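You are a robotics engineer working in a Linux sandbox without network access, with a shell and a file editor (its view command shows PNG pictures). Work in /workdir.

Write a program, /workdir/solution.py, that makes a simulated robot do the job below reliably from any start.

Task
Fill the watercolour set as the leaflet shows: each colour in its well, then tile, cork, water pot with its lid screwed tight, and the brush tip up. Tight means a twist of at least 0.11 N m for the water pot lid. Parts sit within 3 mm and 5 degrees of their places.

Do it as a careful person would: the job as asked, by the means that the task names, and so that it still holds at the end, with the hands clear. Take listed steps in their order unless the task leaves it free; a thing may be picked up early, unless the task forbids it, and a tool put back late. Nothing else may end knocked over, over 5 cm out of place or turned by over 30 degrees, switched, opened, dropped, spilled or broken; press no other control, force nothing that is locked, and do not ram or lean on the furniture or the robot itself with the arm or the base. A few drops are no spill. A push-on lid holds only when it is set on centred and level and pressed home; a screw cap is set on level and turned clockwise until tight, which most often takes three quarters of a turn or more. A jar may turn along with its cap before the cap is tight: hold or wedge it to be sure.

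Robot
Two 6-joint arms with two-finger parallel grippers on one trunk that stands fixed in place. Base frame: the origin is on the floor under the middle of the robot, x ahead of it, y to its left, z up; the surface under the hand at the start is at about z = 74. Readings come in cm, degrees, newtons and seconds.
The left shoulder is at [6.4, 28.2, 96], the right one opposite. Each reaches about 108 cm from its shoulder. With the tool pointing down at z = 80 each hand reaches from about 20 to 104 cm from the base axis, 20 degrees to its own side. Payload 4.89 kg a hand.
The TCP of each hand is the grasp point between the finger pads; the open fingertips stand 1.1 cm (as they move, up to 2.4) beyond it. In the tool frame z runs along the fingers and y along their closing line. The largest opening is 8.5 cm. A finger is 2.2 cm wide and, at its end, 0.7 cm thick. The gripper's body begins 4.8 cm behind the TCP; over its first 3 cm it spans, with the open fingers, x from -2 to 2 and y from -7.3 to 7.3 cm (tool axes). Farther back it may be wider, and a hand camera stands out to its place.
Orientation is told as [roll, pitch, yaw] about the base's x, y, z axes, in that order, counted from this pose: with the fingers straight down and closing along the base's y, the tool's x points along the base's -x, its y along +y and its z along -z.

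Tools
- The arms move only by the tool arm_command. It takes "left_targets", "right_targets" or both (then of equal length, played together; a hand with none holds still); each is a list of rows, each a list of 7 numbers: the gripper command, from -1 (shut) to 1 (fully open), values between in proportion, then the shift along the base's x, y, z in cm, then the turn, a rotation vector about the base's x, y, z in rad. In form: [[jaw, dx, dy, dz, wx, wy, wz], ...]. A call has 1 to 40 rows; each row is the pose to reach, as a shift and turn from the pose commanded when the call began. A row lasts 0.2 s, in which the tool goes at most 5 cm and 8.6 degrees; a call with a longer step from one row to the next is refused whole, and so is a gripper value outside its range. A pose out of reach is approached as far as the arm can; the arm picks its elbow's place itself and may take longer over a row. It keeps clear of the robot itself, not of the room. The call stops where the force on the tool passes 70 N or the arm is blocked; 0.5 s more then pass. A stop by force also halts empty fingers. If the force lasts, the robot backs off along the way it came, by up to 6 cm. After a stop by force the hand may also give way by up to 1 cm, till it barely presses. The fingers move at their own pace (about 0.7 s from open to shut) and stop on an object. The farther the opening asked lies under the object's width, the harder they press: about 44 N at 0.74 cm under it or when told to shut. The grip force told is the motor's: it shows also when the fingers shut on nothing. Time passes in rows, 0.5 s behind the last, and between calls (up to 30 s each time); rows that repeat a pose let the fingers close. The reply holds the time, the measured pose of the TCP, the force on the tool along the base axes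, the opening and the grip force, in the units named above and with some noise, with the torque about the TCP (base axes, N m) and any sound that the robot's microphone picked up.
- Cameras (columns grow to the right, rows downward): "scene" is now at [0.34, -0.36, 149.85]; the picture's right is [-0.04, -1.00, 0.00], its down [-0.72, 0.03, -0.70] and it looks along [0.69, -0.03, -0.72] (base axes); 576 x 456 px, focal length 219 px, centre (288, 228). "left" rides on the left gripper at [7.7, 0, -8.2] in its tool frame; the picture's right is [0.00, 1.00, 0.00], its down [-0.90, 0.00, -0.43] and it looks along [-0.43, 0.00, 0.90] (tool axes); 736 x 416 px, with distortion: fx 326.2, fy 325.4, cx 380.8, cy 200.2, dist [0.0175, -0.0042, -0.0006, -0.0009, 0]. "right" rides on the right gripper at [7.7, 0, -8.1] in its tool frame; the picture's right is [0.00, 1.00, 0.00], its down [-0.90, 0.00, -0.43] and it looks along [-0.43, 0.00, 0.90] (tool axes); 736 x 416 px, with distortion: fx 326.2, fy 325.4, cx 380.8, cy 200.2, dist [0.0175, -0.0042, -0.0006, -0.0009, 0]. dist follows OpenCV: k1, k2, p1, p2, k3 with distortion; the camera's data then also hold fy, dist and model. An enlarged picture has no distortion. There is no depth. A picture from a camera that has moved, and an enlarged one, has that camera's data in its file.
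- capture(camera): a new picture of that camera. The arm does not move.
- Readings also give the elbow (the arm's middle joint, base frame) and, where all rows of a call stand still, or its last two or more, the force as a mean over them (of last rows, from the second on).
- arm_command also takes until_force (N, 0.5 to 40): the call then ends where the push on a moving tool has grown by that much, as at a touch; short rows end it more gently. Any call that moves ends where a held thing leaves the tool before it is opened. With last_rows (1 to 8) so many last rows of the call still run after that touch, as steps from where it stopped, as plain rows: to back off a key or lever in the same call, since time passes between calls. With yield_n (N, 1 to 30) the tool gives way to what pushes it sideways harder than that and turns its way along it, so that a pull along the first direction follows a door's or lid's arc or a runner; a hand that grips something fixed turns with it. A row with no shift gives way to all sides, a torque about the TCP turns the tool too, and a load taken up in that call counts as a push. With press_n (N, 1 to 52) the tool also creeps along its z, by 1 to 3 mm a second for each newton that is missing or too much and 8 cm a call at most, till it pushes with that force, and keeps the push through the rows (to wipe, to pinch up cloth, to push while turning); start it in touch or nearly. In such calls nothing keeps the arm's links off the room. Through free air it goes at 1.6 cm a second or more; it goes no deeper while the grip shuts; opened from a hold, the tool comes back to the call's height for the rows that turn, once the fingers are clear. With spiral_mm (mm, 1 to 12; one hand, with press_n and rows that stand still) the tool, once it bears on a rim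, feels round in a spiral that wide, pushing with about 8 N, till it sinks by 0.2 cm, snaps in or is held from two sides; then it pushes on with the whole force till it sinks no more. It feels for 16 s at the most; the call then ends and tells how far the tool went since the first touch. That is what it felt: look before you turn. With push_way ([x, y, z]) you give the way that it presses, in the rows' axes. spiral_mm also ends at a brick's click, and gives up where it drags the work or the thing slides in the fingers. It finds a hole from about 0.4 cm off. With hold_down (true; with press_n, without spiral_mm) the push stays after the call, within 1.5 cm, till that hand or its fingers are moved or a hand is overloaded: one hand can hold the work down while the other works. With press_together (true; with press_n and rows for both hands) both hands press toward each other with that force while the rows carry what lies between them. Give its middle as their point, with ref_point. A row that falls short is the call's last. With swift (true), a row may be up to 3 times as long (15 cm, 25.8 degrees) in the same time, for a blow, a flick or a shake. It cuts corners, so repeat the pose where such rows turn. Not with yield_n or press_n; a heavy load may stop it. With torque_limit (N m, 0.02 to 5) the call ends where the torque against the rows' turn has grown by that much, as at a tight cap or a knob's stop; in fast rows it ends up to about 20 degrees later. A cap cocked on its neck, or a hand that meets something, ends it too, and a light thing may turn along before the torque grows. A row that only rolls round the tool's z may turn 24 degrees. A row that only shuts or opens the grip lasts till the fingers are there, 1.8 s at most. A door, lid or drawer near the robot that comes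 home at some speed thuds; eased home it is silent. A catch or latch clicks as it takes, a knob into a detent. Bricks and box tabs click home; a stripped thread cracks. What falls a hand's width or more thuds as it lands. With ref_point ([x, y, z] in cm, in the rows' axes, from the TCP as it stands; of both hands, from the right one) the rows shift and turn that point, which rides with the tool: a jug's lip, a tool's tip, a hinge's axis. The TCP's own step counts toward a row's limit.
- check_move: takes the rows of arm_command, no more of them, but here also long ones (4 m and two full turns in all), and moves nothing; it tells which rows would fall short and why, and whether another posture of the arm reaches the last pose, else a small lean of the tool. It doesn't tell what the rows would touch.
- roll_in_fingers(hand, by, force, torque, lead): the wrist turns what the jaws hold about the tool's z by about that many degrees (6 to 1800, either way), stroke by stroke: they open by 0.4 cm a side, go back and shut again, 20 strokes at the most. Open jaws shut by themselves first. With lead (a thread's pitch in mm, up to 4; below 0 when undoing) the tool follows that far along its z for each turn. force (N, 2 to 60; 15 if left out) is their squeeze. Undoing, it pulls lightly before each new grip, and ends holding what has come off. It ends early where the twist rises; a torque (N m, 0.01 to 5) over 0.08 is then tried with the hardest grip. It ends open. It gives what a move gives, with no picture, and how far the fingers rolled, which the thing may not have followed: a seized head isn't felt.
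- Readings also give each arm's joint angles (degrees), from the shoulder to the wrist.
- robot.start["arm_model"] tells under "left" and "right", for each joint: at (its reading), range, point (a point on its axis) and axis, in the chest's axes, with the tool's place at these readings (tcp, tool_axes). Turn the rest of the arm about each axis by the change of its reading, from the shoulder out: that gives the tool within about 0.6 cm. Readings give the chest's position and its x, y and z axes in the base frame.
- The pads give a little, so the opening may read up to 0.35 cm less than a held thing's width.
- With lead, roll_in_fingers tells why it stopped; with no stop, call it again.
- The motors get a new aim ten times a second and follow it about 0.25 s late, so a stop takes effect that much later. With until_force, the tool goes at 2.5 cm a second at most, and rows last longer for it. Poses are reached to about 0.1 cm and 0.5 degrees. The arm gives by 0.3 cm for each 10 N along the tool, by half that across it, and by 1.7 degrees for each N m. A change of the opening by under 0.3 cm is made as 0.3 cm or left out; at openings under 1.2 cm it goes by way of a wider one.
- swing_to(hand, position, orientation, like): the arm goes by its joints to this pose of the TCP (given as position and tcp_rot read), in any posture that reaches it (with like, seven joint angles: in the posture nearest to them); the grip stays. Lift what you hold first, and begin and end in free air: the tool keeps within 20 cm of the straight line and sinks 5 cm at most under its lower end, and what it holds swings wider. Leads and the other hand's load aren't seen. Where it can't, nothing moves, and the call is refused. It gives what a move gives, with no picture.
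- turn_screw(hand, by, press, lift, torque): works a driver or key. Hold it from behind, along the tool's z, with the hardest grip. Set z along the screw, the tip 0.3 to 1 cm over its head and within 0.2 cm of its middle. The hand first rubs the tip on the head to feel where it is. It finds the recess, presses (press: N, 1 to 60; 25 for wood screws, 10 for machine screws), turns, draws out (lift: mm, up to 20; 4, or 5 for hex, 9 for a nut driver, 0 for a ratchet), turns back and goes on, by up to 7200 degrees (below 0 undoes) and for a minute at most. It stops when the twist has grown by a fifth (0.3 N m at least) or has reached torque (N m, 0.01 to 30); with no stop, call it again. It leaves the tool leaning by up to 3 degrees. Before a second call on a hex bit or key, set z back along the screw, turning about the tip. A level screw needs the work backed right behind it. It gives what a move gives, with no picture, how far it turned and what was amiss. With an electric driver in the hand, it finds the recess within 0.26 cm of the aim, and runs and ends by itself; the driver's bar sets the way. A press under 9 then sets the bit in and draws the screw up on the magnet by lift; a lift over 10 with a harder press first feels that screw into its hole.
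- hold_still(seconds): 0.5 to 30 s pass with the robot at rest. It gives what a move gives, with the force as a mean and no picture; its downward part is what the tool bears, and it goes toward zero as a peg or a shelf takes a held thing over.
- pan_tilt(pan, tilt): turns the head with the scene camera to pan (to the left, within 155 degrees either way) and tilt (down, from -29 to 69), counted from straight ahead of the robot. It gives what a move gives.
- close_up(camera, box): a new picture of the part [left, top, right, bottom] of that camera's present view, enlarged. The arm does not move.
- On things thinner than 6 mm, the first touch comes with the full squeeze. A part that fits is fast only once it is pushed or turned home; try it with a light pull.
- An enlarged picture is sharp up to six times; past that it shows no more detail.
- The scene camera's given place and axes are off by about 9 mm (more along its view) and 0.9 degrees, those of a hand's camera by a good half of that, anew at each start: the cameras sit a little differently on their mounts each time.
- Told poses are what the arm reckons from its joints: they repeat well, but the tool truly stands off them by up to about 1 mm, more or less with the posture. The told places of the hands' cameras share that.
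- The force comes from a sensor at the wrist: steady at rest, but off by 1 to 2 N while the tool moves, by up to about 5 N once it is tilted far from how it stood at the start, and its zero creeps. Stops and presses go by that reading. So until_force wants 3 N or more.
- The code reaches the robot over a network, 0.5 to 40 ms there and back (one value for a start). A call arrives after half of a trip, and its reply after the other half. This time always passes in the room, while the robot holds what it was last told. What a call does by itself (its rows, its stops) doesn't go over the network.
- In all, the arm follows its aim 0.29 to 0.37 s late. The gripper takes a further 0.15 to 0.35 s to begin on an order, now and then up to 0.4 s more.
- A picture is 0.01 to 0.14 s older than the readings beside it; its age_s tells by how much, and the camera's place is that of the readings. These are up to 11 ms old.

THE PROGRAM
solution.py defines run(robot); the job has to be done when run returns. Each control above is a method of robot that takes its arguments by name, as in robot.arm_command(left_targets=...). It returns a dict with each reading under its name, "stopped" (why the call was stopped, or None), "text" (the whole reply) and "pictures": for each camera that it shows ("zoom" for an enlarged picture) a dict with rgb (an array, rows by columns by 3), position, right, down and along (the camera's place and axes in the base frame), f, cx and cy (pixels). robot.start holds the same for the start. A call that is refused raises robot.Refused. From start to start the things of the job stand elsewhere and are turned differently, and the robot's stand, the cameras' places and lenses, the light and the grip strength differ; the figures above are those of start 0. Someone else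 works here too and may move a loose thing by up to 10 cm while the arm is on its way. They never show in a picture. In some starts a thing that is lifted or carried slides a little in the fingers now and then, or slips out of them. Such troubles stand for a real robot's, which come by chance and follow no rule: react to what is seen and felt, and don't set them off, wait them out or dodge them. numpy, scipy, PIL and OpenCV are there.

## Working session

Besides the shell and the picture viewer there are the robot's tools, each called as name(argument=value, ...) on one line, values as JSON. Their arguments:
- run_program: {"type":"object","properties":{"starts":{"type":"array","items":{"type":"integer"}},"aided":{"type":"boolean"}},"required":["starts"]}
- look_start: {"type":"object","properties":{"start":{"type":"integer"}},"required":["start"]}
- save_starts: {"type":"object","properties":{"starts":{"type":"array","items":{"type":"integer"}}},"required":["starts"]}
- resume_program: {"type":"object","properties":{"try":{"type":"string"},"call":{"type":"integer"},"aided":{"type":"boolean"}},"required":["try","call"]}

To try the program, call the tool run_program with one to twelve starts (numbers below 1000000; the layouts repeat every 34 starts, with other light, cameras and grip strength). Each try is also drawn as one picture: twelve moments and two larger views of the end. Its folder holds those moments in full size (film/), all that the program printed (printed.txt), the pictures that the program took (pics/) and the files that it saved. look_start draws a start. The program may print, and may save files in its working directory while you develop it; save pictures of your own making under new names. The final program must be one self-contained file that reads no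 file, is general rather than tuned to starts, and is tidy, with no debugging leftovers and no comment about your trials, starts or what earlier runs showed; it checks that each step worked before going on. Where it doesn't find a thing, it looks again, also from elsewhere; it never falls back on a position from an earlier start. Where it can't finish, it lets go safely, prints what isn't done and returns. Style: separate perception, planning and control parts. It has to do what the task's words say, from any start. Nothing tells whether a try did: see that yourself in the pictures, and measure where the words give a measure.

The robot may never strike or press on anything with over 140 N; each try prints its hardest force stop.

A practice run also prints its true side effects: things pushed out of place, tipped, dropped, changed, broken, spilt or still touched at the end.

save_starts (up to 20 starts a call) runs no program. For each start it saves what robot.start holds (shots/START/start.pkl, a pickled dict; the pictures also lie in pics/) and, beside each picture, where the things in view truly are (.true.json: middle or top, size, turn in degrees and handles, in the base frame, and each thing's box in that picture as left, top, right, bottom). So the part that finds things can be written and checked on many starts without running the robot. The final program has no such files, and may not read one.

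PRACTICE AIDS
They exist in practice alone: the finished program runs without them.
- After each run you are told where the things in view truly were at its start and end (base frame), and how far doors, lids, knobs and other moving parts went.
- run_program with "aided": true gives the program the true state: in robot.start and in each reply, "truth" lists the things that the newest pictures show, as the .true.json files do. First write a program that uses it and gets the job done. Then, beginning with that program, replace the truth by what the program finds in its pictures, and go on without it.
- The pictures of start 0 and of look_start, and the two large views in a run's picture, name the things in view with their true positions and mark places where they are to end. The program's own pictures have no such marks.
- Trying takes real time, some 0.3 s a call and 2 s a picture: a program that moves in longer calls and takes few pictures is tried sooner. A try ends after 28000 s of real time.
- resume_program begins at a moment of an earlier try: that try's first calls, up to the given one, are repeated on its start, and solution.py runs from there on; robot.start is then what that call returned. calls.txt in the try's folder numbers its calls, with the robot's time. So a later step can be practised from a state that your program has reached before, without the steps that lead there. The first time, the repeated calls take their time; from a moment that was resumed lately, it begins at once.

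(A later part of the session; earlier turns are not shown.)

run_program(starts=[122,136,137,138,139,140,144,145])

```text
start 122: the program ran to its end; ended at 717 s after 360 calls; force stops 0; side effects: none; picture: runs/022_start122/film.png
truly, at the start (base frame, cm): pan holder middle [79.7, -18.8, 76.0], turned 91.0 degrees; yellow paint pan middle [65.8, -25.0, 75.3], turned 43.0 degrees; orange paint pan middle [90.8, 29.1, 75.2], turned -94.0 degrees; red paint pan middle [80.9, -53.1, 75.3], turned -178.0 degrees; pink paint pan middle [54.0, -7.9, 74.8], turned 157.0 degrees; purple paint pan middle [73.3, -37.0, 75.7], turned 67.0 degrees; blue paint pan middle [71.7, 19.4, 75.7], turned 152.0 degrees; teal paint pan middle [80.2, 9.2, 75.7], turned 121.0 degrees; green paint pan middle [62.5, -32.5, 74.8], turned 175.0 degrees; brown paint pan middle [81.1, 18.2, 75.7], turned 74.0 degrees; beige paint pan middle [67.6, -54.4, 74.8], turned 94.0 degrees; grey paint pan middle [93.7, -22.4, 75.7], turned -72.0 degrees; black paint pan middle [56.1, 18.5, 74.8], turned -137.0 degrees; mixing tile middle [98.0, 16.7, 75.7], turned -141.0 degrees; cork dabbing block middle [93.2, 1.5, 76.0], turned -16.0 degrees; square water pot middle [89.1, -38.1, 76.9], turned 14.0 degrees
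truly, at the end (base frame, cm): pan holder middle [79.7, -18.8, 76.0], turned 91.0 degrees; yellow paint pan middle [73.5, -29.9, 77.2], turned 91.0 degrees; orange paint pan middle [73.4, -25.5, 77.2], turned 91.0 degrees; red paint pan middle [73.3, -21.1, 77.2], turned -89.0 degrees; pink paint pan middle [73.2, -16.6, 77.2], turned 91.0 degrees; purple paint pan middle [73.1, -12.3, 77.2], turned 91.0 degrees; blue paint pan middle [73.1, -7.8, 77.2], turned 91.0 degrees; teal paint pan middle [79.1, -29.7, 77.2], turned 91.0 degrees; green paint pan middle [79.0, -25.4, 77.2], turned 91.0 degrees; brown paint pan middle [79.0, -21.0, 77.2], turned 91.0 degrees; beige paint pan middle [78.8, -16.6, 77.2], turned 91.0 degrees; grey paint pan middle [78.7, -12.2, 77.2], turned -89.0 degrees; black paint pan middle [78.6, -7.7, 77.2], turned -88.0 degrees; mixing tile middle [85.5, -26.9, 77.2], turned -89.0 degrees; cork dabbing block middle [85.3, -18.4, 77.5], turned -88.0 degrees; square water pot middle [85.1, -12.0, 78.4], turned 0.0 degrees
The set is filled.
real 606 cpu 41

start 136: the program ran to its end; ended at 675 s after 341 calls; force stops 0; side effects: none; picture: runs/022_start136/film.png
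truly, at the start (base frame, cm): pan holder middle [79.6, -7.0, 76.0], turned -90.0 degrees; yellow paint pan middle [62.3, -22.1, 74.8], turned -135.0 degrees; orange paint pan middle [70.2, 35.3, 74.8], turned 50.0 degrees; red paint pan middle [66.8, -48.8, 74.8], turned 32.0 degrees; pink paint pan middle [56.4, 3.0, 74.8], turned -101.0 degrees; purple paint pan middle [67.7, -41.3, 75.7], turned 174.0 degrees; blue paint pan middle [66.1, 18.1, 75.3], turned 124.0 degrees; teal paint pan middle [81.9, 13.5, 75.7], turned -82.0 degrees; green paint pan middle [74.8, -39.8, 75.7], turned -178.0 degrees; brown paint pan middle [80.9, 35.3, 74.8], turned -126.0 degrees; beige paint pan middle [87.3, -47.7, 75.5], turned -53.0 degrees; grey paint pan middle [92.7, -18.5, 75.7], turned 75.0 degrees; black paint pan middle [78.7, 27.1, 75.7], turned 4.0 degrees; mixing tile middle [91.8, 26.0, 75.7], turned -112.0 degrees; cork dabbing block middle [91.7, 14.6, 76.0], turned 14.0 degrees; square water pot middle [82.8, -33.2, 76.9], turned -160.0 degrees
truly, at the end (base frame, cm): pan holder middle [79.6, -7.0, 76.0], turned -90.0 degrees; yellow paint pan middle [86.0, 4.0, 77.2], turned -90.0 degrees; orange paint pan middle [86.1, -0.4, 77.2], turned 90.0 degrees; red paint pan middle [86.0, -4.8, 77.2], turned 90.0 degrees; pink paint pan middle [86.0, -9.3, 77.2], turned -90.0 degrees; purple paint pan middle [86.0, -13.6, 77.2], turned -90.0 degrees; blue paint pan middle [86.0, -18.0, 77.2], turned 90.0 degrees; teal paint pan middle [80.4, 4.0, 77.2], turned -90.0 degrees; green paint pan middle [80.4, -0.4, 77.2], turned -90.0 degrees; brown paint pan middle [80.4, -4.9, 77.2], turned -90.0 degrees; beige paint pan middle [80.4, -9.3, 77.2], turned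 -91.0 degrees; grey paint pan middle [80.4, -13.6, 77.2], turned 89.0 degrees; black paint pan middle [80.4, -18.0, 77.2], turned 90.0 degrees; mixing tile middle [74.0, 1.2, 77.2], turned 90.0 degrees; cork dabbing block middle [74.0, -7.3, 77.5], turned 90.0 degrees; square water pot middle [74.0, -13.6, 78.4], turned 179.0 degrees
The set is filled.
real 532 cpu 39

start 137: the program ran to its end; ended at 683 s after 364 calls; force stops 0; side effects: none; picture: runs/022_start137/film.png
truly, at the start (base frame, cm): pan holder middle [79.6, -12.0, 76.0], turned -90.0 degrees; yellow paint pan middle [59.3, -23.5, 74.8], turned 144.0 degrees; orange paint pan middle [83.3, 22.2, 75.7], turned -116.0 degrees; red paint pan middle [82.7, -44.0, 75.7], turned -127.0 degrees; pink paint pan middle [66.1, -14.2, 75.3], turned 21.0 degrees; purple paint pan middle [59.8, -37.0, 74.8], turned 145.0 degrees; blue paint pan middle [72.8, 27.1, 75.7], turned -87.0 degrees; teal paint pan middle [94.2, 1.1, 75.7], turned 95.0 degrees; green paint pan middle [61.1, -30.6, 74.8], turned -91.0 degrees; brown paint pan middle [83.1, 30.5, 74.8], turned -127.0 degrees; beige paint pan middle [92.3, -53.2, 75.2], turned -94.0 degrees; grey paint pan middle [85.4, -30.4, 75.7], turned 8.0 degrees; black paint pan middle [72.6, 13.2, 75.7], turned 114.0 degrees; mixing tile middle [96.9, 21.5, 75.7], turned -110.0 degrees; cork dabbing block middle [89.2, 8.4, 76.0], turned 175.0 degrees; square water pot middle [84.2, -53.9, 76.5], turned -92.0 degrees
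truly, at the end (base frame, cm): pan holder middle [79.6, -11.9, 76.0], turned -90.0 degrees; yellow paint pan middle [86.1, -1.0, 77.2], turned 90.0 degrees; orange paint pan middle [86.0, -5.3, 77.2], turned -90.0 degrees; red paint pan middle [86.0, -9.8, 77.2], turned -90.0 degrees; pink paint pan middle [86.0, -14.2, 77.2], turned -90.0 degrees; purple paint pan middle [86.1, -18.5, 77.2], turned 90.0 degrees; blue paint pan middle [86.1, -22.9, 77.2], turned -90.0 degrees; teal paint pan middle [80.4, -0.9, 77.2], turned 90.0 degrees; green paint pan middle [80.4, -5.4, 77.2], turned -90.0 degrees; brown paint pan middle [80.4, -9.8, 77.2], turned -90.0 degrees; beige paint pan middle [80.4, -14.1, 77.2], turned -90.0 degrees; grey paint pan middle [80.5, -18.6, 77.2], turned 90.0 degrees; black paint pan middle [80.5, -23.0, 77.2], turned 90.0 degrees; mixing tile middle [74.0, -3.7, 77.2], turned 90.0 degrees; cork dabbing block middle [74.1, -12.1, 77.5], turned 90.0 degrees; square water pot middle [74.0, -18.5, 78.4], turned -91.0 degrees
pink: the part isn't where it was measured; looking again
The set is filled.
real 573 cpu 51

start 138: the program ran to its end; ended at 685 s after 369 calls; force stops 0; side effects: none; picture: runs/022_start138/film.png
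truly, at the start (base frame, cm): pan holder middle [74.6, -17.0, 76.0], turned -90.0 degrees; yellow paint pan middle [61.5, -30.8, 75.3], turned -8.0 degrees; orange paint pan middle [86.0, 7.3, 75.7], turned -113.0 degrees; red paint pan middle [92.8, -52.0, 75.7], turned 73.0 degrees; pink paint pan middle [61.8, 7.0, 75.4], turned -78.0 degrees; purple paint pan middle [64.0, -44.8, 75.7], turned 46.0 degrees; blue paint pan middle [61.3, 14.0, 75.3], turned -98.0 degrees; teal paint pan middle [81.3, 1.4, 75.7], turned 15.0 degrees; green paint pan middle [51.2, -38.8, 74.8], turned 130.0 degrees; brown paint pan middle [94.9, 8.7, 75.2], turned -175.0 degrees; beige paint pan middle [85.8, -59.3, 74.8], turned -72.0 degrees; grey paint pan middle [88.7, -35.6, 75.7], turned -132.0 degrees; black paint pan middle [72.4, 24.3, 75.3], turned 57.0 degrees; mixing tile middle [89.7, 16.7, 75.7], turned 173.0 degrees; cork dabbing block middle [89.9, -5.8, 76.0], turned 48.0 degrees; square water pot middle [76.9, -59.3, 76.6], turned -32.0 degrees
truly, at the end (base frame, cm): pan holder middle [74.6, -17.0, 76.0], turned -90.0 degrees; yellow paint pan middle [80.9, -6.0, 77.2], turned 90.0 degrees; orange paint pan middle [81.0, -10.4, 77.2], turned -90.0 degrees; red paint pan middle [81.0, -14.8, 77.2], turned 90.0 degrees; pink paint pan middle [81.0, -19.1, 77.2], turned -90.0 degrees; purple paint pan middle [80.9, -23.6, 77.2], turned 90.0 degrees; blue paint pan middle [80.9, -28.0, 77.2], turned -90.0 degrees; teal paint pan middle [75.4, -5.9, 77.2], turned -90.0 degrees; green paint pan middle [75.4, -10.3, 77.2], turned 90.0 degrees; brown paint pan middle [75.4, -14.8, 77.2], turned 90.0 degrees; beige paint pan middle [75.4, -19.2, 77.2], turned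 -90.0 degrees; grey paint pan middle [75.4, -23.6, 77.2], turned -91.0 degrees; black paint pan middle [75.3, -27.9, 77.2], turned -90.0 degrees; mixing tile middle [68.9, -8.7, 77.2], turned 90.0 degrees; cork dabbing block middle [68.9, -17.1, 77.5], turned 90.0 degrees; square water pot middle [68.9, -23.6, 78.4], turned -1.0 degrees
The set is filled.
real 560 cpu 43

start 139: the program ran to its end; ended at 676 s after 350 calls; force stops 0; side effects: none; picture: runs/022_start139/film.png
truly, at the start (base frame, cm): pan holder middle [74.6, -17.0, 76.0], turned -90.0 degrees; yellow paint pan middle [52.6, -51.0, 74.8], turned -52.0 degrees; orange paint pan middle [76.1, 21.4, 75.7], turned 90.0 degrees; red paint pan middle [86.2, -58.3, 75.2], turned 96.0 degrees; pink paint pan middle [54.5, -7.5, 74.8], turned -169.0 degrees; purple paint pan middle [64.9, -52.7, 75.7], turned -36.0 degrees; blue paint pan middle [57.8, 12.1, 74.8], turned 43.0 degrees; teal paint pan middle [81.3, 5.8, 75.7], turned -105.0 degrees; green paint pan middle [61.2, -39.7, 75.2], turned 178.0 degrees; brown paint pan middle [86.7, 22.1, 75.7], turned -142.0 degrees; beige paint pan middle [77.5, -59.6, 74.8], turned 88.0 degrees; grey paint pan middle [84.0, -35.2, 75.7], turned 143.0 degrees; black paint pan middle [68.2, 14.6, 75.7], turned 86.0 degrees; mixing tile middle [94.8, 13.8, 75.5], turned 105.0 degrees; cork dabbing block middle [88.5, 3.0, 76.0], turned 142.0 degrees; square water pot middle [76.9, -50.7, 76.9], turned -79.0 degrees
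truly, at the end (base frame, cm): pan holder middle [74.7, -17.0, 76.0], turned -90.0 degrees; yellow paint pan middle [81.1, -6.0, 77.2], turned -91.0 degrees; orange paint pan middle [81.0, -10.4, 77.2], turned 90.0 degrees; red paint pan middle [81.1, -14.8, 77.2], turned -90.0 degrees; pink paint pan middle [81.1, -19.2, 77.2], turned 90.0 degrees; purple paint pan middle [81.1, -23.6, 77.2], turned -90.0 degrees; blue paint pan middle [81.1, -28.0, 77.2], turned 90.0 degrees; teal paint pan middle [75.4, -6.0, 77.2], turned -90.0 degrees; green paint pan middle [75.5, -10.4, 77.2], turned -90.0 degrees; brown paint pan middle [75.5, -14.8, 77.2], turned -90.0 degrees; beige paint pan middle [75.5, -19.1, 77.2], turned 90.0 degrees; grey paint pan middle [75.5, -23.5, 77.2], turned 90.0 degrees; black paint pan middle [75.5, -28.0, 77.2], turned 90.0 degrees; mixing tile middle [69.1, -8.8, 77.2], turned 90.0 degrees; cork dabbing block middle [69.1, -17.2, 77.5], turned 90.0 degrees; square water pot middle [69.1, -23.6, 78.4], turned -91.0 degrees
The set is filled.
real 536 cpu 37

start 140: the program ran to its end; ended at 685 s after 348 calls; force stops 0; side effects: none; picture: runs/022_start140/film.png
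truly, at the start (base frame, cm): pan holder middle [79.6, -12.0, 76.0], turned -90.0 degrees; yellow paint pan middle [74.4, -43.7, 75.7], turned -136.0 degrees; orange paint pan middle [99.4, 14.7, 75.4], turned 133.0 degrees; red paint pan middle [90.8, -50.6, 75.7], turned -90.0 degrees; pink paint pan middle [72.6, 8.0, 75.7], turned -94.0 degrees; purple paint pan middle [71.0, -49.3, 75.7], turned 94.0 degrees; blue paint pan middle [68.8, 26.8, 75.7], turned 156.0 degrees; teal paint pan middle [80.6, 8.0, 75.7], turned -94.0 degrees; green paint pan middle [57.2, -25.9, 74.8], turned -15.0 degrees; brown paint pan middle [84.5, 14.1, 75.7], turned 108.0 degrees; grey paint pan middle [93.0, -27.6, 75.7], turned -135.0 degrees; black paint pan middle [58.8, 13.6, 74.8], turned 166.0 degrees; mixing tile middle [93.3, 26.4, 75.7], turned -102.0 degrees; cork dabbing block middle [94.4, -1.2, 76.0], turned -55.0 degrees; square water pot middle [88.1, -37.3, 76.9], turned 26.0 degrees; pocket brush middle [94.9, -12.7, 76.4], turned 0.0 degrees
truly, at the end (base frame, cm): pan holder middle [79.5, -12.1, 76.0], turned -90.0 degrees; yellow paint pan middle [85.9, -1.1, 77.2], turned -90.0 degrees; orange paint pan middle [85.9, -5.5, 77.2], turned 90.0 degrees; red paint pan middle [85.9, -9.9, 77.2], turned -90.0 degrees; pink paint pan middle [85.9, -14.3, 77.2], turned -90.0 degrees; purple paint pan middle [85.9, -18.7, 77.2], turned 90.0 degrees; blue paint pan middle [85.9, -23.1, 77.2], turned 90.0 degrees; teal paint pan middle [80.3, -1.1, 77.2], turned -90.0 degrees; green paint pan middle [80.2, -5.5, 77.2], turned 90.0 degrees; brown paint pan middle [80.3, -9.9, 77.2], turned 90.0 degrees; beige paint pan middle [80.3, -14.3, 77.2], turned -90.0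 degrees; grey paint pan middle [80.3, -18.7, 77.2], turned -90.0 degrees; black paint pan middle [80.3, -23.1, 77.2], turned 90.0 degrees; mixing tile middle [73.9, -3.9, 77.2], turned 90.0 degrees; cork dabbing block middle [73.8, -12.3, 77.5], turned -90.0 degrees; square water pot middle [73.9, -18.7, 78.4], turned -1.0 degrees
The set is filled.
real 572 cpu 40

start 144: the program ran to its end; ended at 691 s after 360 calls; force stops 0; side effects: none; picture: runs/022_start144/film.png
truly, at the start (base frame, cm): pan holder middle [74.6, -17.0, 76.0], turned -90.0 degrees; yellow paint pan middle [60.6, -54.1, 75.3], turned -3.0 degrees; orange paint pan middle [94.7, 11.2, 75.4], turned -145.0 degrees; red paint pan middle [75.6, -59.7, 74.8], turned -50.0 degrees; pink paint pan middle [56.3, -6.5, 74.8], turned -123.0 degrees; purple paint pan middle [55.1, -37.1, 74.8], turned -26.0 degrees; blue paint pan middle [64.9, 17.0, 75.7], turned 62.0 degrees; teal paint pan middle [91.0, 0.9, 75.7], turned 20.0 degrees; green paint pan middle [64.1, -37.7, 75.7], turned 59.0 degrees; brown paint pan middle [79.5, 9.7, 75.7], turned -101.0 degrees; beige paint pan middle [83.6, -51.3, 75.7], turned 6.0 degrees; grey paint pan middle [75.6, -37.0, 75.7], turned -91.0 degrees; black paint pan middle [67.6, 10.5, 75.7], turned -95.0 degrees; mixing tile middle [80.3, 17.9, 75.7], turned 96.0 degrees; cork dabbing block middle [90.2, -6.2, 76.0], turned 62.0 degrees; square water pot middle [76.6, -50.4, 76.9], turned -162.0 degrees
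truly, at the end (base frame, cm): pan holder middle [74.6, -16.9, 76.0], turned -90.0 degrees; yellow paint pan middle [81.0, -6.0, 77.2], turned -90.0 degrees; orange paint pan middle [81.0, -10.4, 77.2], turned -90.0 degrees; red paint pan middle [81.0, -14.8, 77.2], turned -90.0 degrees; pink paint pan middle [81.0, -19.1, 77.2], turned -90.0 degrees; purple paint pan middle [81.0, -23.6, 77.2], turned -90.0 degrees; blue paint pan middle [81.0, -27.9, 77.2], turned 90.0 degrees; teal paint pan middle [75.3, -6.0, 77.2], turned 90.0 degrees; green paint pan middle [75.4, -10.4, 77.2], turned 90.0 degrees; brown paint pan middle [75.3, -14.7, 77.2], turned -91.0 degrees; beige paint pan middle [75.4, -19.2, 77.2], turned 89.0 degrees; grey paint pan middle [75.3, -23.6, 77.2], turned -90.0 degrees; black paint pan middle [75.4, -27.9, 77.2], turned -90.0 degrees; mixing tile middle [68.9, -8.7, 77.2], turned 90.0 degrees; cork dabbing block middle [68.9, -17.1, 77.5], turned 90.0 degrees; square water pot middle [68.9, -23.5, 78.4], turned 179.0 degrees
The set is filled.
real 557 cpu 43

start 145: the program ran to its end; ended at 829 s after 437 calls; force stops 0; side effects: none; picture: runs/022_start145/film.png
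truly, at the start (base frame, cm): pan holder middle [69.6, -12.0, 76.0], turned -90.0 degrees; yellow paint pan middle [57.7, -49.5, 75.7], turned -170.0 degrees; orange paint pan middle [69.8, 21.3, 75.7], turned -50.0 degrees; red paint pan middle [74.2, -42.5, 75.7], turned -163.0 degrees; pink paint pan middle [55.8, -4.8, 75.3], turned 42.0 degrees; purple paint pan middle [51.5, -26.8, 74.8], turned 21.0 degrees; blue paint pan middle [55.6, 21.5, 75.3], turned 177.0 degrees; teal paint pan middle [70.5, 5.8, 75.7], turned 176.0 degrees; green paint pan middle [62.0, -30.4, 75.7], turned 150.0 degrees; brown paint pan middle [89.8, 22.2, 75.3], turned 92.0 degrees; beige paint pan middle [76.4, -49.0, 75.7], turned -99.0 degrees; grey paint pan middle [83.8, -27.3, 75.7], turned -90.0 degrees; black paint pan middle [51.8, 17.1, 74.8], turned 48.0 degrees; mixing tile middle [82.3, 13.0, 75.7], turned -122.0 degrees; cork dabbing block middle [85.5, -0.4, 76.0], turned -119.0 degrees; square water pot middle [83.3, -50.4, 76.9], turned -141.0 degrees
truly, at the end (base frame, cm): pan holder middle [69.6, -12.0, 76.0], turned -90.0 degrees; yellow paint pan middle [76.0, -1.0, 77.2], turned -91.0 degrees; orange paint pan middle [76.0, -5.4, 77.2], turned -90.0 degrees; red paint pan middle [76.1, -9.8, 77.2], turned -90.0 degrees; pink paint pan middle [76.0, -14.2, 77.2], turned 90.0 degrees; purple paint pan middle [76.0, -18.6, 77.2], turned 90.0 degrees; blue paint pan middle [76.0, -22.9, 77.2], turned 90.0 degrees; teal paint pan middle [70.4, -1.0, 77.2], turned 90.0 degrees; green paint pan middle [70.4, -5.4, 77.2], turned 90.0 degrees; brown paint pan middle [70.4, -9.7, 77.2], turned 90.0 degrees; beige paint pan middle [70.4, -14.2, 77.2], turned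 -90.0 degrees; grey paint pan middle [70.4, -18.6, 77.2], turned -90.0 degrees; black paint pan middle [70.4, -22.9, 77.2], turned 90.0 degrees; mixing tile middle [64.1, -3.8, 77.2], turned 90.0 degrees; cork dabbing block middle [64.0, -12.1, 77.5], turned -90.0 degrees; square water pot middle [64.0, -18.6, 78.4], turned -91.0 degrees
blue: there is no room to set the part down; looking again
blue: the part isn't where it was seen; looking again
blue: there is no room to set the part down; looking again
The set is filled.
real 661 cpu 68
```

```bash
cd /workdir; python3 dev/sus.py 022 | cut -c1-200 | head -50; grep -n "no room" runs/022_start145/notes.txt
```

```text
== 022_start122
49: spiral {} [-1.00 0.30 7.90] [0.6 0.1 10.6mm 0.2 -0.2 -0.3d]
50: spiral {'spiral_mm': 3.0} [0.20 0.50 1.30] [-1.7 0.1 3.8mm 0.0 -0.0 0.3d]
66: in hand [0.59] [-0.9 -0.2 -0.0mm -0.0 -0.0 0.1d]
226: colours [[8 beige] [8 black]]
228: last look [0.60 0.51 0.60] 0.62 [-0.7 0.4 0.7mm 0.4 -0.0 0.9d]
233: in hand [0.84] [2.3 -0.1 -1.5mm -0.4 -1.9 -0.4d]
241: colours [[8 beige] [8 black]]
250: spiral {} [-2.80 1.40 5.90] [-0.2 -0.1 0.9mm -0.2 -0.4 0.3d]
258: colours [[8 beige] [8 black]]
273: colours [[8 beige] [8 black]]
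288: colours [[8 beige] [8 black]]
303: colours [[8 beige] [8 black]]
312: spiral {} [1.00 -0.30 8.60] [0.5 0.2 9.1mm 0.2 -0.1 -0.0d]
313: spiral {'spiral_mm': 3.0} [1.00 0.60 1.50] [-1.9 0.4 3.3mm -0.1 -0.4 -0.1d]
333: held twist [0.17 0.17 0.20]
340: colours [[8 beige] [8 black]]
349: spiral {} [-1.10 -0.80 7.30] [-0.2 -0.5 -1.8mm -0.1 -0.1 0.1d]
360: PRINT The set is filled.
== 022_start136
166: in hand [0.77] [1.0 -0.6 2.6mm -0.1 0.0 0.1d]
239: colours [[8 beige] [8 black]]
254: colours [[8 beige] [8 black]]
261: in hand [0.86] [-0.9 0.2 3.1mm -0.1 0.5 0.1d]
272: colours [[8 beige] [8 black]]
287: colours [[8 beige] [8 black]]
296: spiral {} [0.60 0.40 0.80] [0.1 0.2 6.0mm 0.1 0.2 0.1d]
314: held twist [0.18 0.19 0.17]
321: colours [[8 beige] [8 black]]
341: PRINT The set is filled.
== 022_start137
123: last look [0.97 0.99 0.04] 0.05 [-0.1 -0.3 -0.0mm 0.0 -0.0 0.0d]
123: PRINT pink: the part isn't where it was measured; looking again
132: gone pan(65.91,-14.22,75.21 h110 t29)
248: colours [[8 beige] [8 black]]
262: colours [[8 beige] [8 black]]
269: holder [0.92] [2.3 0.9 0.2mm 0.1 -0.1 -0.1d]
279: colours [[8 beige] [8 black]]
295: colours [[8 beige] [8 black]]
302: holder [0.81] [-2.6 -0.8 -0.2mm 0.2 0.0 0.1d]
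312: colours [[8 beige] [8 black]]
338: held twist [0.16 0.18 0.19]
345: colours [[8 beige] [8 black]]
364: PRINT The set is filled.
== 022_start138
86: spiral {} [3.20 1.60 8.00] [0.8 0.3 1.6mm 0.1 -0.1 0.1d]
146: in hand [0.72] [2.7 0.1 -2.1mm -0.0 5.7 0.0d]
261: colours [[8 beige] [8 black]]
279: colours [[8 beige] [8 black]]
296: colours [[8 beige] [8 black]]
48:104: PRINT blue: there is no room to set the part down; looking again
67:159: PRINT blue: there is no room to set the part down; looking again
```

```bash
cd /workdir && cat src/f_plan.py
```

```text
def fingertip(opening):
    """How far the fingertips stand beyond the TCP; they swing forward as they close."""
    return np.sqrt(5.75 ** 2 - (opening / 2 - 0.57) ** 2) - 3.3


def finger_screens(opening, margin):
    """Boxes in the tool frame that cover the fingers as the cameras see them."""
    tip, half = fingertip(opening), opening / 2
    return [box for sign in (-1, 1) for box in (
        Box.between((-1.25, sign * (half - margin), tip + 0.15), (1.25, sign * (half + 1.55), tip - 4)),
        Box.between((-2.0, sign * (half - 0.3), tip - 3.9), (2.0, sign * (half + 3.5), -9)))]


@functools.lru_cache(maxsize=256)
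def hand_spheres(opening):
    """Spheres (x, y, z, radius) in the tool frame that cover the gripper, with room to spare away from the fingers."""
    tip, half = fingertip(opening), opening / 2
    spheres = []
    for sign in (-1, 1):
        for x, back in itertools.product((-1.05, -0.5, 0, 0.5, 1.05), (0, 0.6, 1.3, 2.2, 3.2)):
            thickness = 0.75 if back < 0.5 or abs(x) > 1 else 1.3
            spheres += [(x, sign * half, tip - back, 0.05), (x, sign * (half + thickness), tip - back, 0.05)]
        knuckle = np.linspace((half + 2.3, tip - 4.6), (5.8 + 0.2 * half, -7 - 0.35 * half), 4)
        spheres += [(x, sign * y, z, 1.2) for x in (-1.1, 1.1) for y, z in knuckle]
        spheres += [(0, sign * 2.3, z, 2.5) for z in (-6.8, -9)] + [(-4.3, sign, z, 2.0) for z in (-9, -11)]
    spheres += [(0, 0, z, 4.4) for z in (-13, -16.5, -20)] + [(8.4, 0, -9.6, 2.6), (5.3, 0, -11, 1.6)]
    return np.array(spheres)


def load_spheres(shape, in_hand):
    """Spheres in the tool frame on the outline of a held part."""
    grid = np.array(list(itertools.product(np.linspace(-1, 1, 3), np.linspace(-1, 1, 3), np.linspace(-1, 1, 5))))
    points = carry(in_hand @ shape.body.pose, grid * shape.body.half)
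    return np.column_stack([points, np.zeros(len(points))])


class Obstacles:
    """Many boxes, for quick tests of clearance."""

    def __init__(self, boxes):
        self.centres = np.array([box.pose[:3, 3] for box in boxes])
        self.axes = np.array([box.pose[:3, :3] for box in boxes])
        self.halves = np.array([box.half for box in boxes])

    def clearance(self, spheres):
        excess = np.abs((spheres[None, :, :3] - self.centres[:, None]) @ self.axes) - self.halves[:, None]
        distance = np.sqrt((np.maximum(excess, 0) ** 2).sum(axis=2)) + np.minimum(excess.max(axis=2), 0)
        return (distance - spheres[:, 3]).min()


class Grip:
    """A way to hold a part: the tool's pose in the part's frame, the width between the pads, and how awkward it is.

    A skewed grip closes askew to the part's sides, so it has to span more, and turns the part as it closes.
    """

    def __init__(self, tips, closing, approach, width, cost=0.0, skew=np.zeros(3)):
        rotation = np.column_stack([np.cross(closing, approach), closing, approach])
        self.pose = pose_of(tips - approach * fingertip(width), rotation)
        self.width, self.cost, self.skew = width, cost, skew
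        angle = np.linalg.norm(skew)
        self.span = width / np.cos(angle) + 3.2 * np.tan(angle)


def block_grip(shape, closing, approach, floors, slide=0.0, skew=np.zeros(3)):
    """A grip over a part's middle whose fingertips stay above floors, given as (normal, height over that face)."""
    width, twist = np.abs(closing) @ shape.size, Rotation.from_rotvec(skew)
    closing, approach = twist.apply([closing, approach])
    across = np.cross(closing, approach)
    tips = shape.body.pose[:3, 3] + slide * across
    for normal, height in floors:
        face = shape.body.pose[:3, 3] @ normal - np.abs(normal) @ shape.body.half
        tips = tips + normal * (face + height + 1.05 * abs(across @ normal) - tips @ normal)
    return Grip(tips, closing, approach, width, 2 * abs(slide) + 10 * np.linalg.norm(skew), skew)


def seating_grips(shape):
    """Grips with which a part can be put into its place."""
    if shape is BRUSH:
        for angle, depth in itertools.product((56, 51), (0.9, 0.4, -0.2)):
            approach = turn(Y, angle) @ -Z
            yield Grip(Z * 3.6 + approach * depth, Y, approach, shape.size[0], 3 * (0.9 - depth) + (56 - angle) / 3)
        return
    heights = {LID: (LID_GRIP_HEIGHT,), POT: (1.1, 2.0), CORK: (0.9, 1.4)}.get(shape, (0.45, 0.8))
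    for closing, height in itertools.product((Y, X) if shape.folds == 2 else (Y,), heights):
        for pitch in (0,) if shape is LID else (0, 8, -8, 16, -16):
            if np.abs(closing) @ shape.size < 7:
                grip = block_grip(shape, closing, turn(closing, pitch) @ -Z, [(Z, height)])
                grip.cost = abs(pitch) / 6 + 0.5 * (closing is X) + 1.5 * (height > heights[0])
                yield grip


def moving_grips(shape, up, new_up, skews=(0,), rise=0.0):
    """Grips for moving a part that lies with one axis up to where it lies with another; `rise` sets them higher."""
    skews = [np.radians(skew) * up for skew in skews]
    if up @ new_up < 0.5:
        closing = np.cross(up, new_up)
        for angle, skew in itertools.product((45, 38, 52), skews) if np.abs(closing) @ shape.size < 7 else ():
            yield block_grip(shape, closing, turn(closing, angle) @ -up, [(up, 0.25), (new_up, 0.25)], skew=skew)
        return
    height = 0.12 if shape is BRUSH else max(0.4, np.abs(up) @ shape.size - (2.0 if shape is POT else 0.9))
    closings = [axis for axis in (X, Y, Z) if abs(axis @ up) < 0.5 and axis @ shape.size < 7]
    slides = (1.3, 2.8) if shape is BRUSH else (0, 0.7, -0.7)
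    closings = closings[:1] if shape.folds > 2 and abs(up[2]) > 0.5 else closings
    for closing, sign, pitch, slide, skew in itertools.product(closings, (1, -1), range(-55, 56, 11), slides, skews):
        floor = up, height * np.cos(np.radians(pitch)) ** 2 + rise
        yield block_grip(shape, sign * closing, turn(closing, pitch) @ -up, [floor], slide * sign, skew)


def fingers_first(name, grip_pose, width):
    """How far over its seat a part still is when the fingertips are about to meet the holder."""
    lowest = carry(grip_pose, [(x, 0, fingertip(width)) for x in (-1.05, 1.05)])[:, 2].min()
    return 0.0 if name == "lid" else float(np.clip(depth_of(name) + 0.12 - lowest, 0, 0.5))


def up_axis(pose):
    """The axis of a part that points upward most."""
    index = np.abs(pose[2, :3]).argmax()
    return np.eye(3)[index] * np.sign(pose[2, index])


def x_side_up(pose):
    """The pose of a lying round part, rolled so that its x axis points upward."""
    across = unit(np.cross(pose[:3, 2], Z))
    return pose_of(pose[:3, 3], np.column_stack([np.cross(across, pose[:3, 2]), across, pose[:3, 2]]))


def handled_as(shape, pose):
    """The like poses of a part that its grips can be laid on."""
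    if up_axis(pose)[2] != 0:
        return likenesses(shape, pose)
    if isinstance(shape, Round):
        return [x_side_up(pose) @ pose_of(rotation=turn(Z, roll)) for roll in (0, -15, 15, -30, 30)]
    return [pose]


class Transfer:
    """One arm's move of a part: its grip, the jaws' opening, and the axis to be up at a stop (None: to its place)."""

    def __init__(self, side, tool, grip, opening, cost):
        self.side, self.tool, self.grip, self.opening, self.cost = side, tool, grip, opening, cost
        self.up = None


class Planner:
    """Chooses viewpoints, grips, stops on the table and paths."""

    def __init__(self, linkages, cameras, place):
        self.linkages, self.cameras, self.place = linkages, cameras, place

    def clearance(self, side, tool, spheres, obstacles):
        moved = np.column_stack([carry(tool, spheres[:, :3]), spheres[:, 3]])
        return obstacles.clearance(np.vstack([moved, self.linkages[side].wrist_spheres(tool)]))

    def strain(self, side, tool, openings, obstacles, reserve=0.8):
        """The cost of working at a tool pose, coming along the tool and leaving upward; infinite if impossible."""
        linkage = self.linkages[side]
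        backed = tool @ pose_of(-Z * STAND_OFF)
        slack = min(linkage.slack(pose) for pose in (tool, backed, shifted(tool, 6 * Z)))
        if slack < reserve or tool[2, 2] > -0.45:
            return np.inf
        clearance = np.inf
        for pose, opening in [(tool, opening) for opening in openings] + [(backed, openings[0])]:
            clearance = min(clearance, self.clearance(side, pose, hand_spheres(opening), obstacles))
            if clearance < 0:
                return np.inf
        posture = angle_between(tool[:3, 2], -Z) / 12 + abs(linkage.spin(tool)) / 60 + 2 / slack
        return posture + 4 * max(0, 0.3 - clearance)

    def best_tool(self, side, poses, grip_pose, openings, obstacles, reserve=0.8):
        """The least strain, with its tool pose, of a grip on any of several poses of a part."""
        options = []
        for tool in (pose @ grip_pose for pose in poses):
            strain = self.strain(side, tool, openings, obstacles, reserve)
            gaps = [gap_between(tool, bad) for bad in self.place.shunned] if np.isfinite(strain) else []
            options.append((strain + 4 * sum(distance < 1.5 and angle < 25 for distance, angle in gaps), tool))
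        return min(options, key=lambda option: option[0], default=(np.inf, None))

    def pickup(self, side, poses, grip, obstacles):
        """The best way for one arm to take a part, in any of its like poses, with a grip; or None."""
        for room, extra in ((1.8, 0.0), (1.1, 1.0), (0.7, 3.0)):
            opening = min(grip.span + room, MAX_OPENING)
            cost, tool = self.best_tool(side, poses, grip.pose, (opening, grip.width), obstacles)
            if np.isfinite(cost):
                return Transfer(side, tool, grip, opening, cost + extra + grip.cost)
        return None

    def seatings(self, name, obstacles, preferred=None):
        """Each arm and grip with which the named part can be put into its place, with the cost, cheapest first."""
        shape, found = SHAPES[name], []
        seats = likenesses(shape, self.place.seat(name))
        for side, grip in itertools.product(self.linkages, seating_grips(shape)):
            raised = [shifted(seat, fingers_first(name, grip.pose, grip.width) * Z) for seat in seats]
            cost, _ = self.best_tool(side, raised, grip.pose, (grip.width + RELEASE,), obstacles)
            if np.isfinite(cost):
                found.append((cost + 0.8 * (side != preferred), side, grip))
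        return sorted(found, key=lambda seating: seating[0] + seating[2].cost)

    def direct(self, shape, pose, seatings, obstacles):
        """The cheapest transfer straight from a pose into the place, or None."""
        best = None
        for cost, side, grip in seatings if shape is BRUSH or pose[2, 2] > 0.75 else ():
            if best and cost + grip.cost > best.cost:
                break
            transfer = self.pickup(side, handled_as(shape, pose), grip, obstacles)
            if transfer:
                transfer.cost += cost
                best = transfer if not best or transfer.cost < best.cost else best
        return best

    def stops(self, shape, up, near, obstacles_above):
        """Poses in which a part can be set down with an axis up on free, flat ground; the nearest first."""
        board, spots = self.place.board, []
        for x, y in itertools.product(np.arange(-34, 11, 4.0), np.arange(-36, 37, 4.0)):
            point = carry(board, (x, y, 0))
            room = np.linalg.norm(shape.size) / 2 + 1.0
            if abs(x + BOARD_SIZE[0] / 2) > room and abs(y) + room < BOARD_SIZE[1] / 2:
                point[2] = board[2, 3] if x > -BOARD_SIZE[0] / 2 else self.place.table_height
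                free = obstacles_above.clearance(np.array([[*point[:2], point[2] + 1.0, room]]))
                if free > 2.0:
                    spots.append((np.linalg.norm(point - near) + 3 * max(0, 6 - free), point))
        for _, point in sorted(spots, key=lambda spot: spot[0])[:60]:
            for angle in (0, 90, 180, 270, 45, 135, 225, 315):
                rotation = turn(Z, heading(board) + angle) @ align(up, Z)
                middle = point + Z * sag_of(shape, rotation)
                yield pose_of(middle - rotation @ shape.body.pose[:3, 3], rotation)

    def transfer(self, thing, name, preferred):
        """The next move of a part: into its place if one arm can do that, else to a stop that brings it nearer."""
        obstacles = Obstacles(self.place.obstacles(without=thing))
        seatings = self.seatings(name, obstacles, preferred)
        best = self.direct(thing.shape, thing.pose, seatings, obstacles)
        if best or not seatings:
            return best
        poses = handled_as(thing.shape, thing.pose)
        up = up_axis(poses[0])
        onward = [up] if thing.shape is BRUSH else [Y, -Y] if up[2] < 0 else [Z]
        askew = (15, -15, 30, -30)
        for new_ups, *manner in ((onward,), ([up],), ([up], (0,), 0.4), ([up], askew), ([up], askew, 0.4)):
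            for side, new_up in itertools.product(self.linkages, new_ups):
                grips = moving_grips(thing.shape, up, new_up, *manner)
                pickups = [self.pickup(side, poses, grip, obstacles) for grip in grips]
                for pickup in sorted(filter(None, pickups), key=lambda pickup: pickup.cost)[:4]:
                    cost, _ = self.stop_for(thing, name, side, pickup.grip.pose, pickup.grip.span, [new_up], seatings)
                    pickup.cost, pickup.up = pickup.cost + cost, new_up
                    if np.isfinite(cost) and (best is None or pickup.cost < best.cost):
                        best = pickup
                    if cost < DEAD_END:
                        break
            if best:
                return best
        return None

    def stop_for(self, thing, name, side, grip_pose, width, ups, seatings=None):
        """The cost and pose of the best stop for a part held with a grip; one that leads straight on is preferred."""
        shape = thing.shape
        boxes = self.place.obstacles(without=thing)
        obstacles = Obstacles(boxes)
        boxes += [box for other in self.place.unnamed for box in other.boxes()]
        standing = Obstacles([box for box in boxes if box.corners()[:, 2].max() > self.place.board[2, 3] + 0.2])
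        seatings = self.seatings(name, obstacles) if seatings is None else seatings
        near = (self.place.seat(name)[:3, 3] + thing.pose[:3, 3]) / 2
        options = []
        for up in ups:
            costs = ((self.strain(side, stop @ grip_pose, (width + 1.2,), obstacles), stop)
                     for stop in self.stops(shape, up, near, standing))
            good = 0
            for cost, stop in itertools.islice((pair for pair in costs if np.isfinite(pair[0])), 100):
                onward = self.direct(shape, stop, seatings, obstacles)
                detour = np.linalg.norm(stop[:3, 3] - near) / 15
                options.append((cost + (onward.cost if onward else DEAD_END) + detour, stop))
                good += bool(onward) or (up[2] == 0 and shape is not BRUSH)
                if good >= 12:
                    break
        return min(options, key=lambda option: option[0], default=(np.inf, None))

    def resting_stop(self, load, ups):
        """Where a held part can be set down, as it is held, with one of some axes up; or None."""
        return self.stop_for(load.thing, load.name, load.side, inverse(load.in_hand), load.width, ups)[1]

    def seat_for(self, load):
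        """Which of the like poses of its place suits a held part, as a turn in the place's frame; None if none does."""
        obstacles = Obstacles([box.grown(-0.15) for box in self.place.obstacles(without=load.thing)])
        seat = self.place.seat(load.name)
        seats = likenesses(load.shape, seat)
        if load.shape is LID:
            seats = [like for like in seats if self.linkages[load.side].spin(load.tool_for(like)) < 30 - LID_STROKE]
        raised = [shifted(like, fingers_first(load.name, inverse(load.in_hand), load.width) * Z) for like in seats]
        cost, tool = self.best_tool(load.side, raised, inverse(load.in_hand), (load.width + RELEASE,), obstacles, 0.35)
        return pose_of(rotation=seat[:3, :3].T @ (tool @ load.in_hand)[:3, :3]) if np.isfinite(cost) else None

    def nearest_arm(self, thing):
        """The arm that reaches a thing most easily, and a tool pose over it."""
        tool = pose_of(thing.pose[:3, 3], TOOL_DOWN)
        return max(self.linkages, key=lambda side: self.linkages[side].slack(tool)), tool

    def viewpoint(self, side, target, distance, direction, yaw):
        """The tool pose from which the hand camera sees a target from a direction, clear of the fingers."""
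        camera = self.cameras[side]
        sight = camera[:3, :3] @ unit((0, -0.17, 1))
        rotation = turn(Z, yaw) @ TOOL_DOWN
        rotation = align(rotation @ sight, -direction) @ rotation
        return pose_of(target + distance * direction - rotation @ camera[:3, 3], rotation)

    def viewpoints(self, side, target, distances, leans, yaws):
        """All the viewpoints on a target that an arm can take, each with its direction and its strain."""
        obstacles, spheres = Obstacles(self.place.obstacles()), hand_spheres(MAX_OPENING)
        linkage, found = self.linkages[side], []
        for distance, lean, azimuth, yaw in itertools.product(distances, leans, range(0, 360, 30), yaws):
            direction = turn(Z, azimuth) @ turn(Y, lean) @ Z
            tool = self.viewpoint(side, target, distance, direction, yaw)
            tilt = angle_between(tool[:3, 2], -Z)
            if tilt < 50 and linkage.slack(tool) > 1.5 and self.clearance(side, tool, spheres, obstacles) > 1.5:
                strain = tilt / 20 + abs(linkage.spin(tool)) / 90 + (distance - distances[0]) / 8
                found.append((tool, direction, strain))
        return found

    def calibration_views(self, side, count=5):
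        """Viewpoints on the holder that differ as much as they can in the hand's orientation."""
        options = self.viewpoints(side, self.place.holder[:3, 3], (30, 38), (10, 24, 38), (-100, -50, 0, 50, 100))
        chosen = [min(options, key=lambda option: option[2])[0]] if options else []

        def novelty(option):
            tool, _, strain = option
            return min(gap_between(tool, other)[1] + 2.5 * angle_between(tool[2, :3], other[2, :3])
                       for other in chosen) - 10 * strain

        while chosen and len(chosen) < count:
            chosen.append(max(options, key=novelty)[0])
        return sorted(chosen, key=self.linkages[side].spin)

    def inspection_views(self, side, thing, tool):
        """Two viewpoints on a part from different directions, not far from the tool pose that will take it."""
        middle, yaw = middle_of(thing.shape, thing.pose), heading(tool) - 180
        yaws = (0, -40, 40) if tool[2, 2] > -0.8 else (yaw, (yaw + 180) % 360 / 2 - 90, 0)
        yaws = np.add(yaws, 50 * thing.doubts * (-1) ** thing.doubts)
        options = self.viewpoints(side, middle, (21, 28), (15, 28, 42), yaws)
        top = thing.pose[:3, 2]
        lying = abs(top[2]) < 0.6 and thing.shape is not BRUSH

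        def cost(pair):
            (_, first, first_strain), (_, second, second_strain) = pair
            if lying:
                sight = 12 * max(0, 0.4 - first @ top) + 12 * max(0, 0.4 + second @ top)
            else:
                sight = sum(max(0, angle_between(way, Z if top[2] < 0.6 else top) - 35) / 10 for way in (first, second))
            return first_strain + second_strain + sight + max(0, 40 - angle_between(first, second)) / 4

        options = sorted(options, key=lambda option: option[2])[:70]
        pair = min(itertools.permutations(options, 2), key=cost, default=())
        return sorted((option[0] for option in pair), key=lambda view: -gap_between(view, tool)[1])

    def path(self, side, start, goal, spheres, without=None):
        """Corner poses from start to goal: up, across at the lowest safe height, and down. None if there is none."""
        linkage, obstacles = self.linkages[side], Obstacles(self.place.obstacles(without))
        far = np.linalg.norm((goal - start)[:2, 3]) > 5

        def raised(pose, level):
            lowest = (carry(pose, spheres[:, :3])[:, 2] - spheres[:, 3]).min()
            return shifted(pose, Z * max(0.0, level - lowest))

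        first = self.place.board[2, 3] + (POT.height + 0.8 if far else 1.0)
        for margin, pull, rise in itertools.product((0.6, 0.0), (0, 12), (0, 1.2, 2.5, 4, 6, 9, 13, 18)):
            corners = [raised(start, first + rise), raised(goal, first + rise)]
            if pull:
                halfway = linkage.between(*corners, 0.5)
                inward = unit((linkage.base - halfway[:3, 3]) * (1, 1, 0))
                corners.insert(1, raised(shifted(halfway, pull * inward), first + rise))
            poses = corners[:1] + [pose for leg in zip(corners, corners[1:]) for pose in linkage.steps(*leg, 2.0)]
            if all(linkage.slack(pose, spare=3) > 0.2 and self.clearance(side, pose, spheres, obstacles) > margin
                   for pose in poses):
                return corners + [goal]
        return None
```

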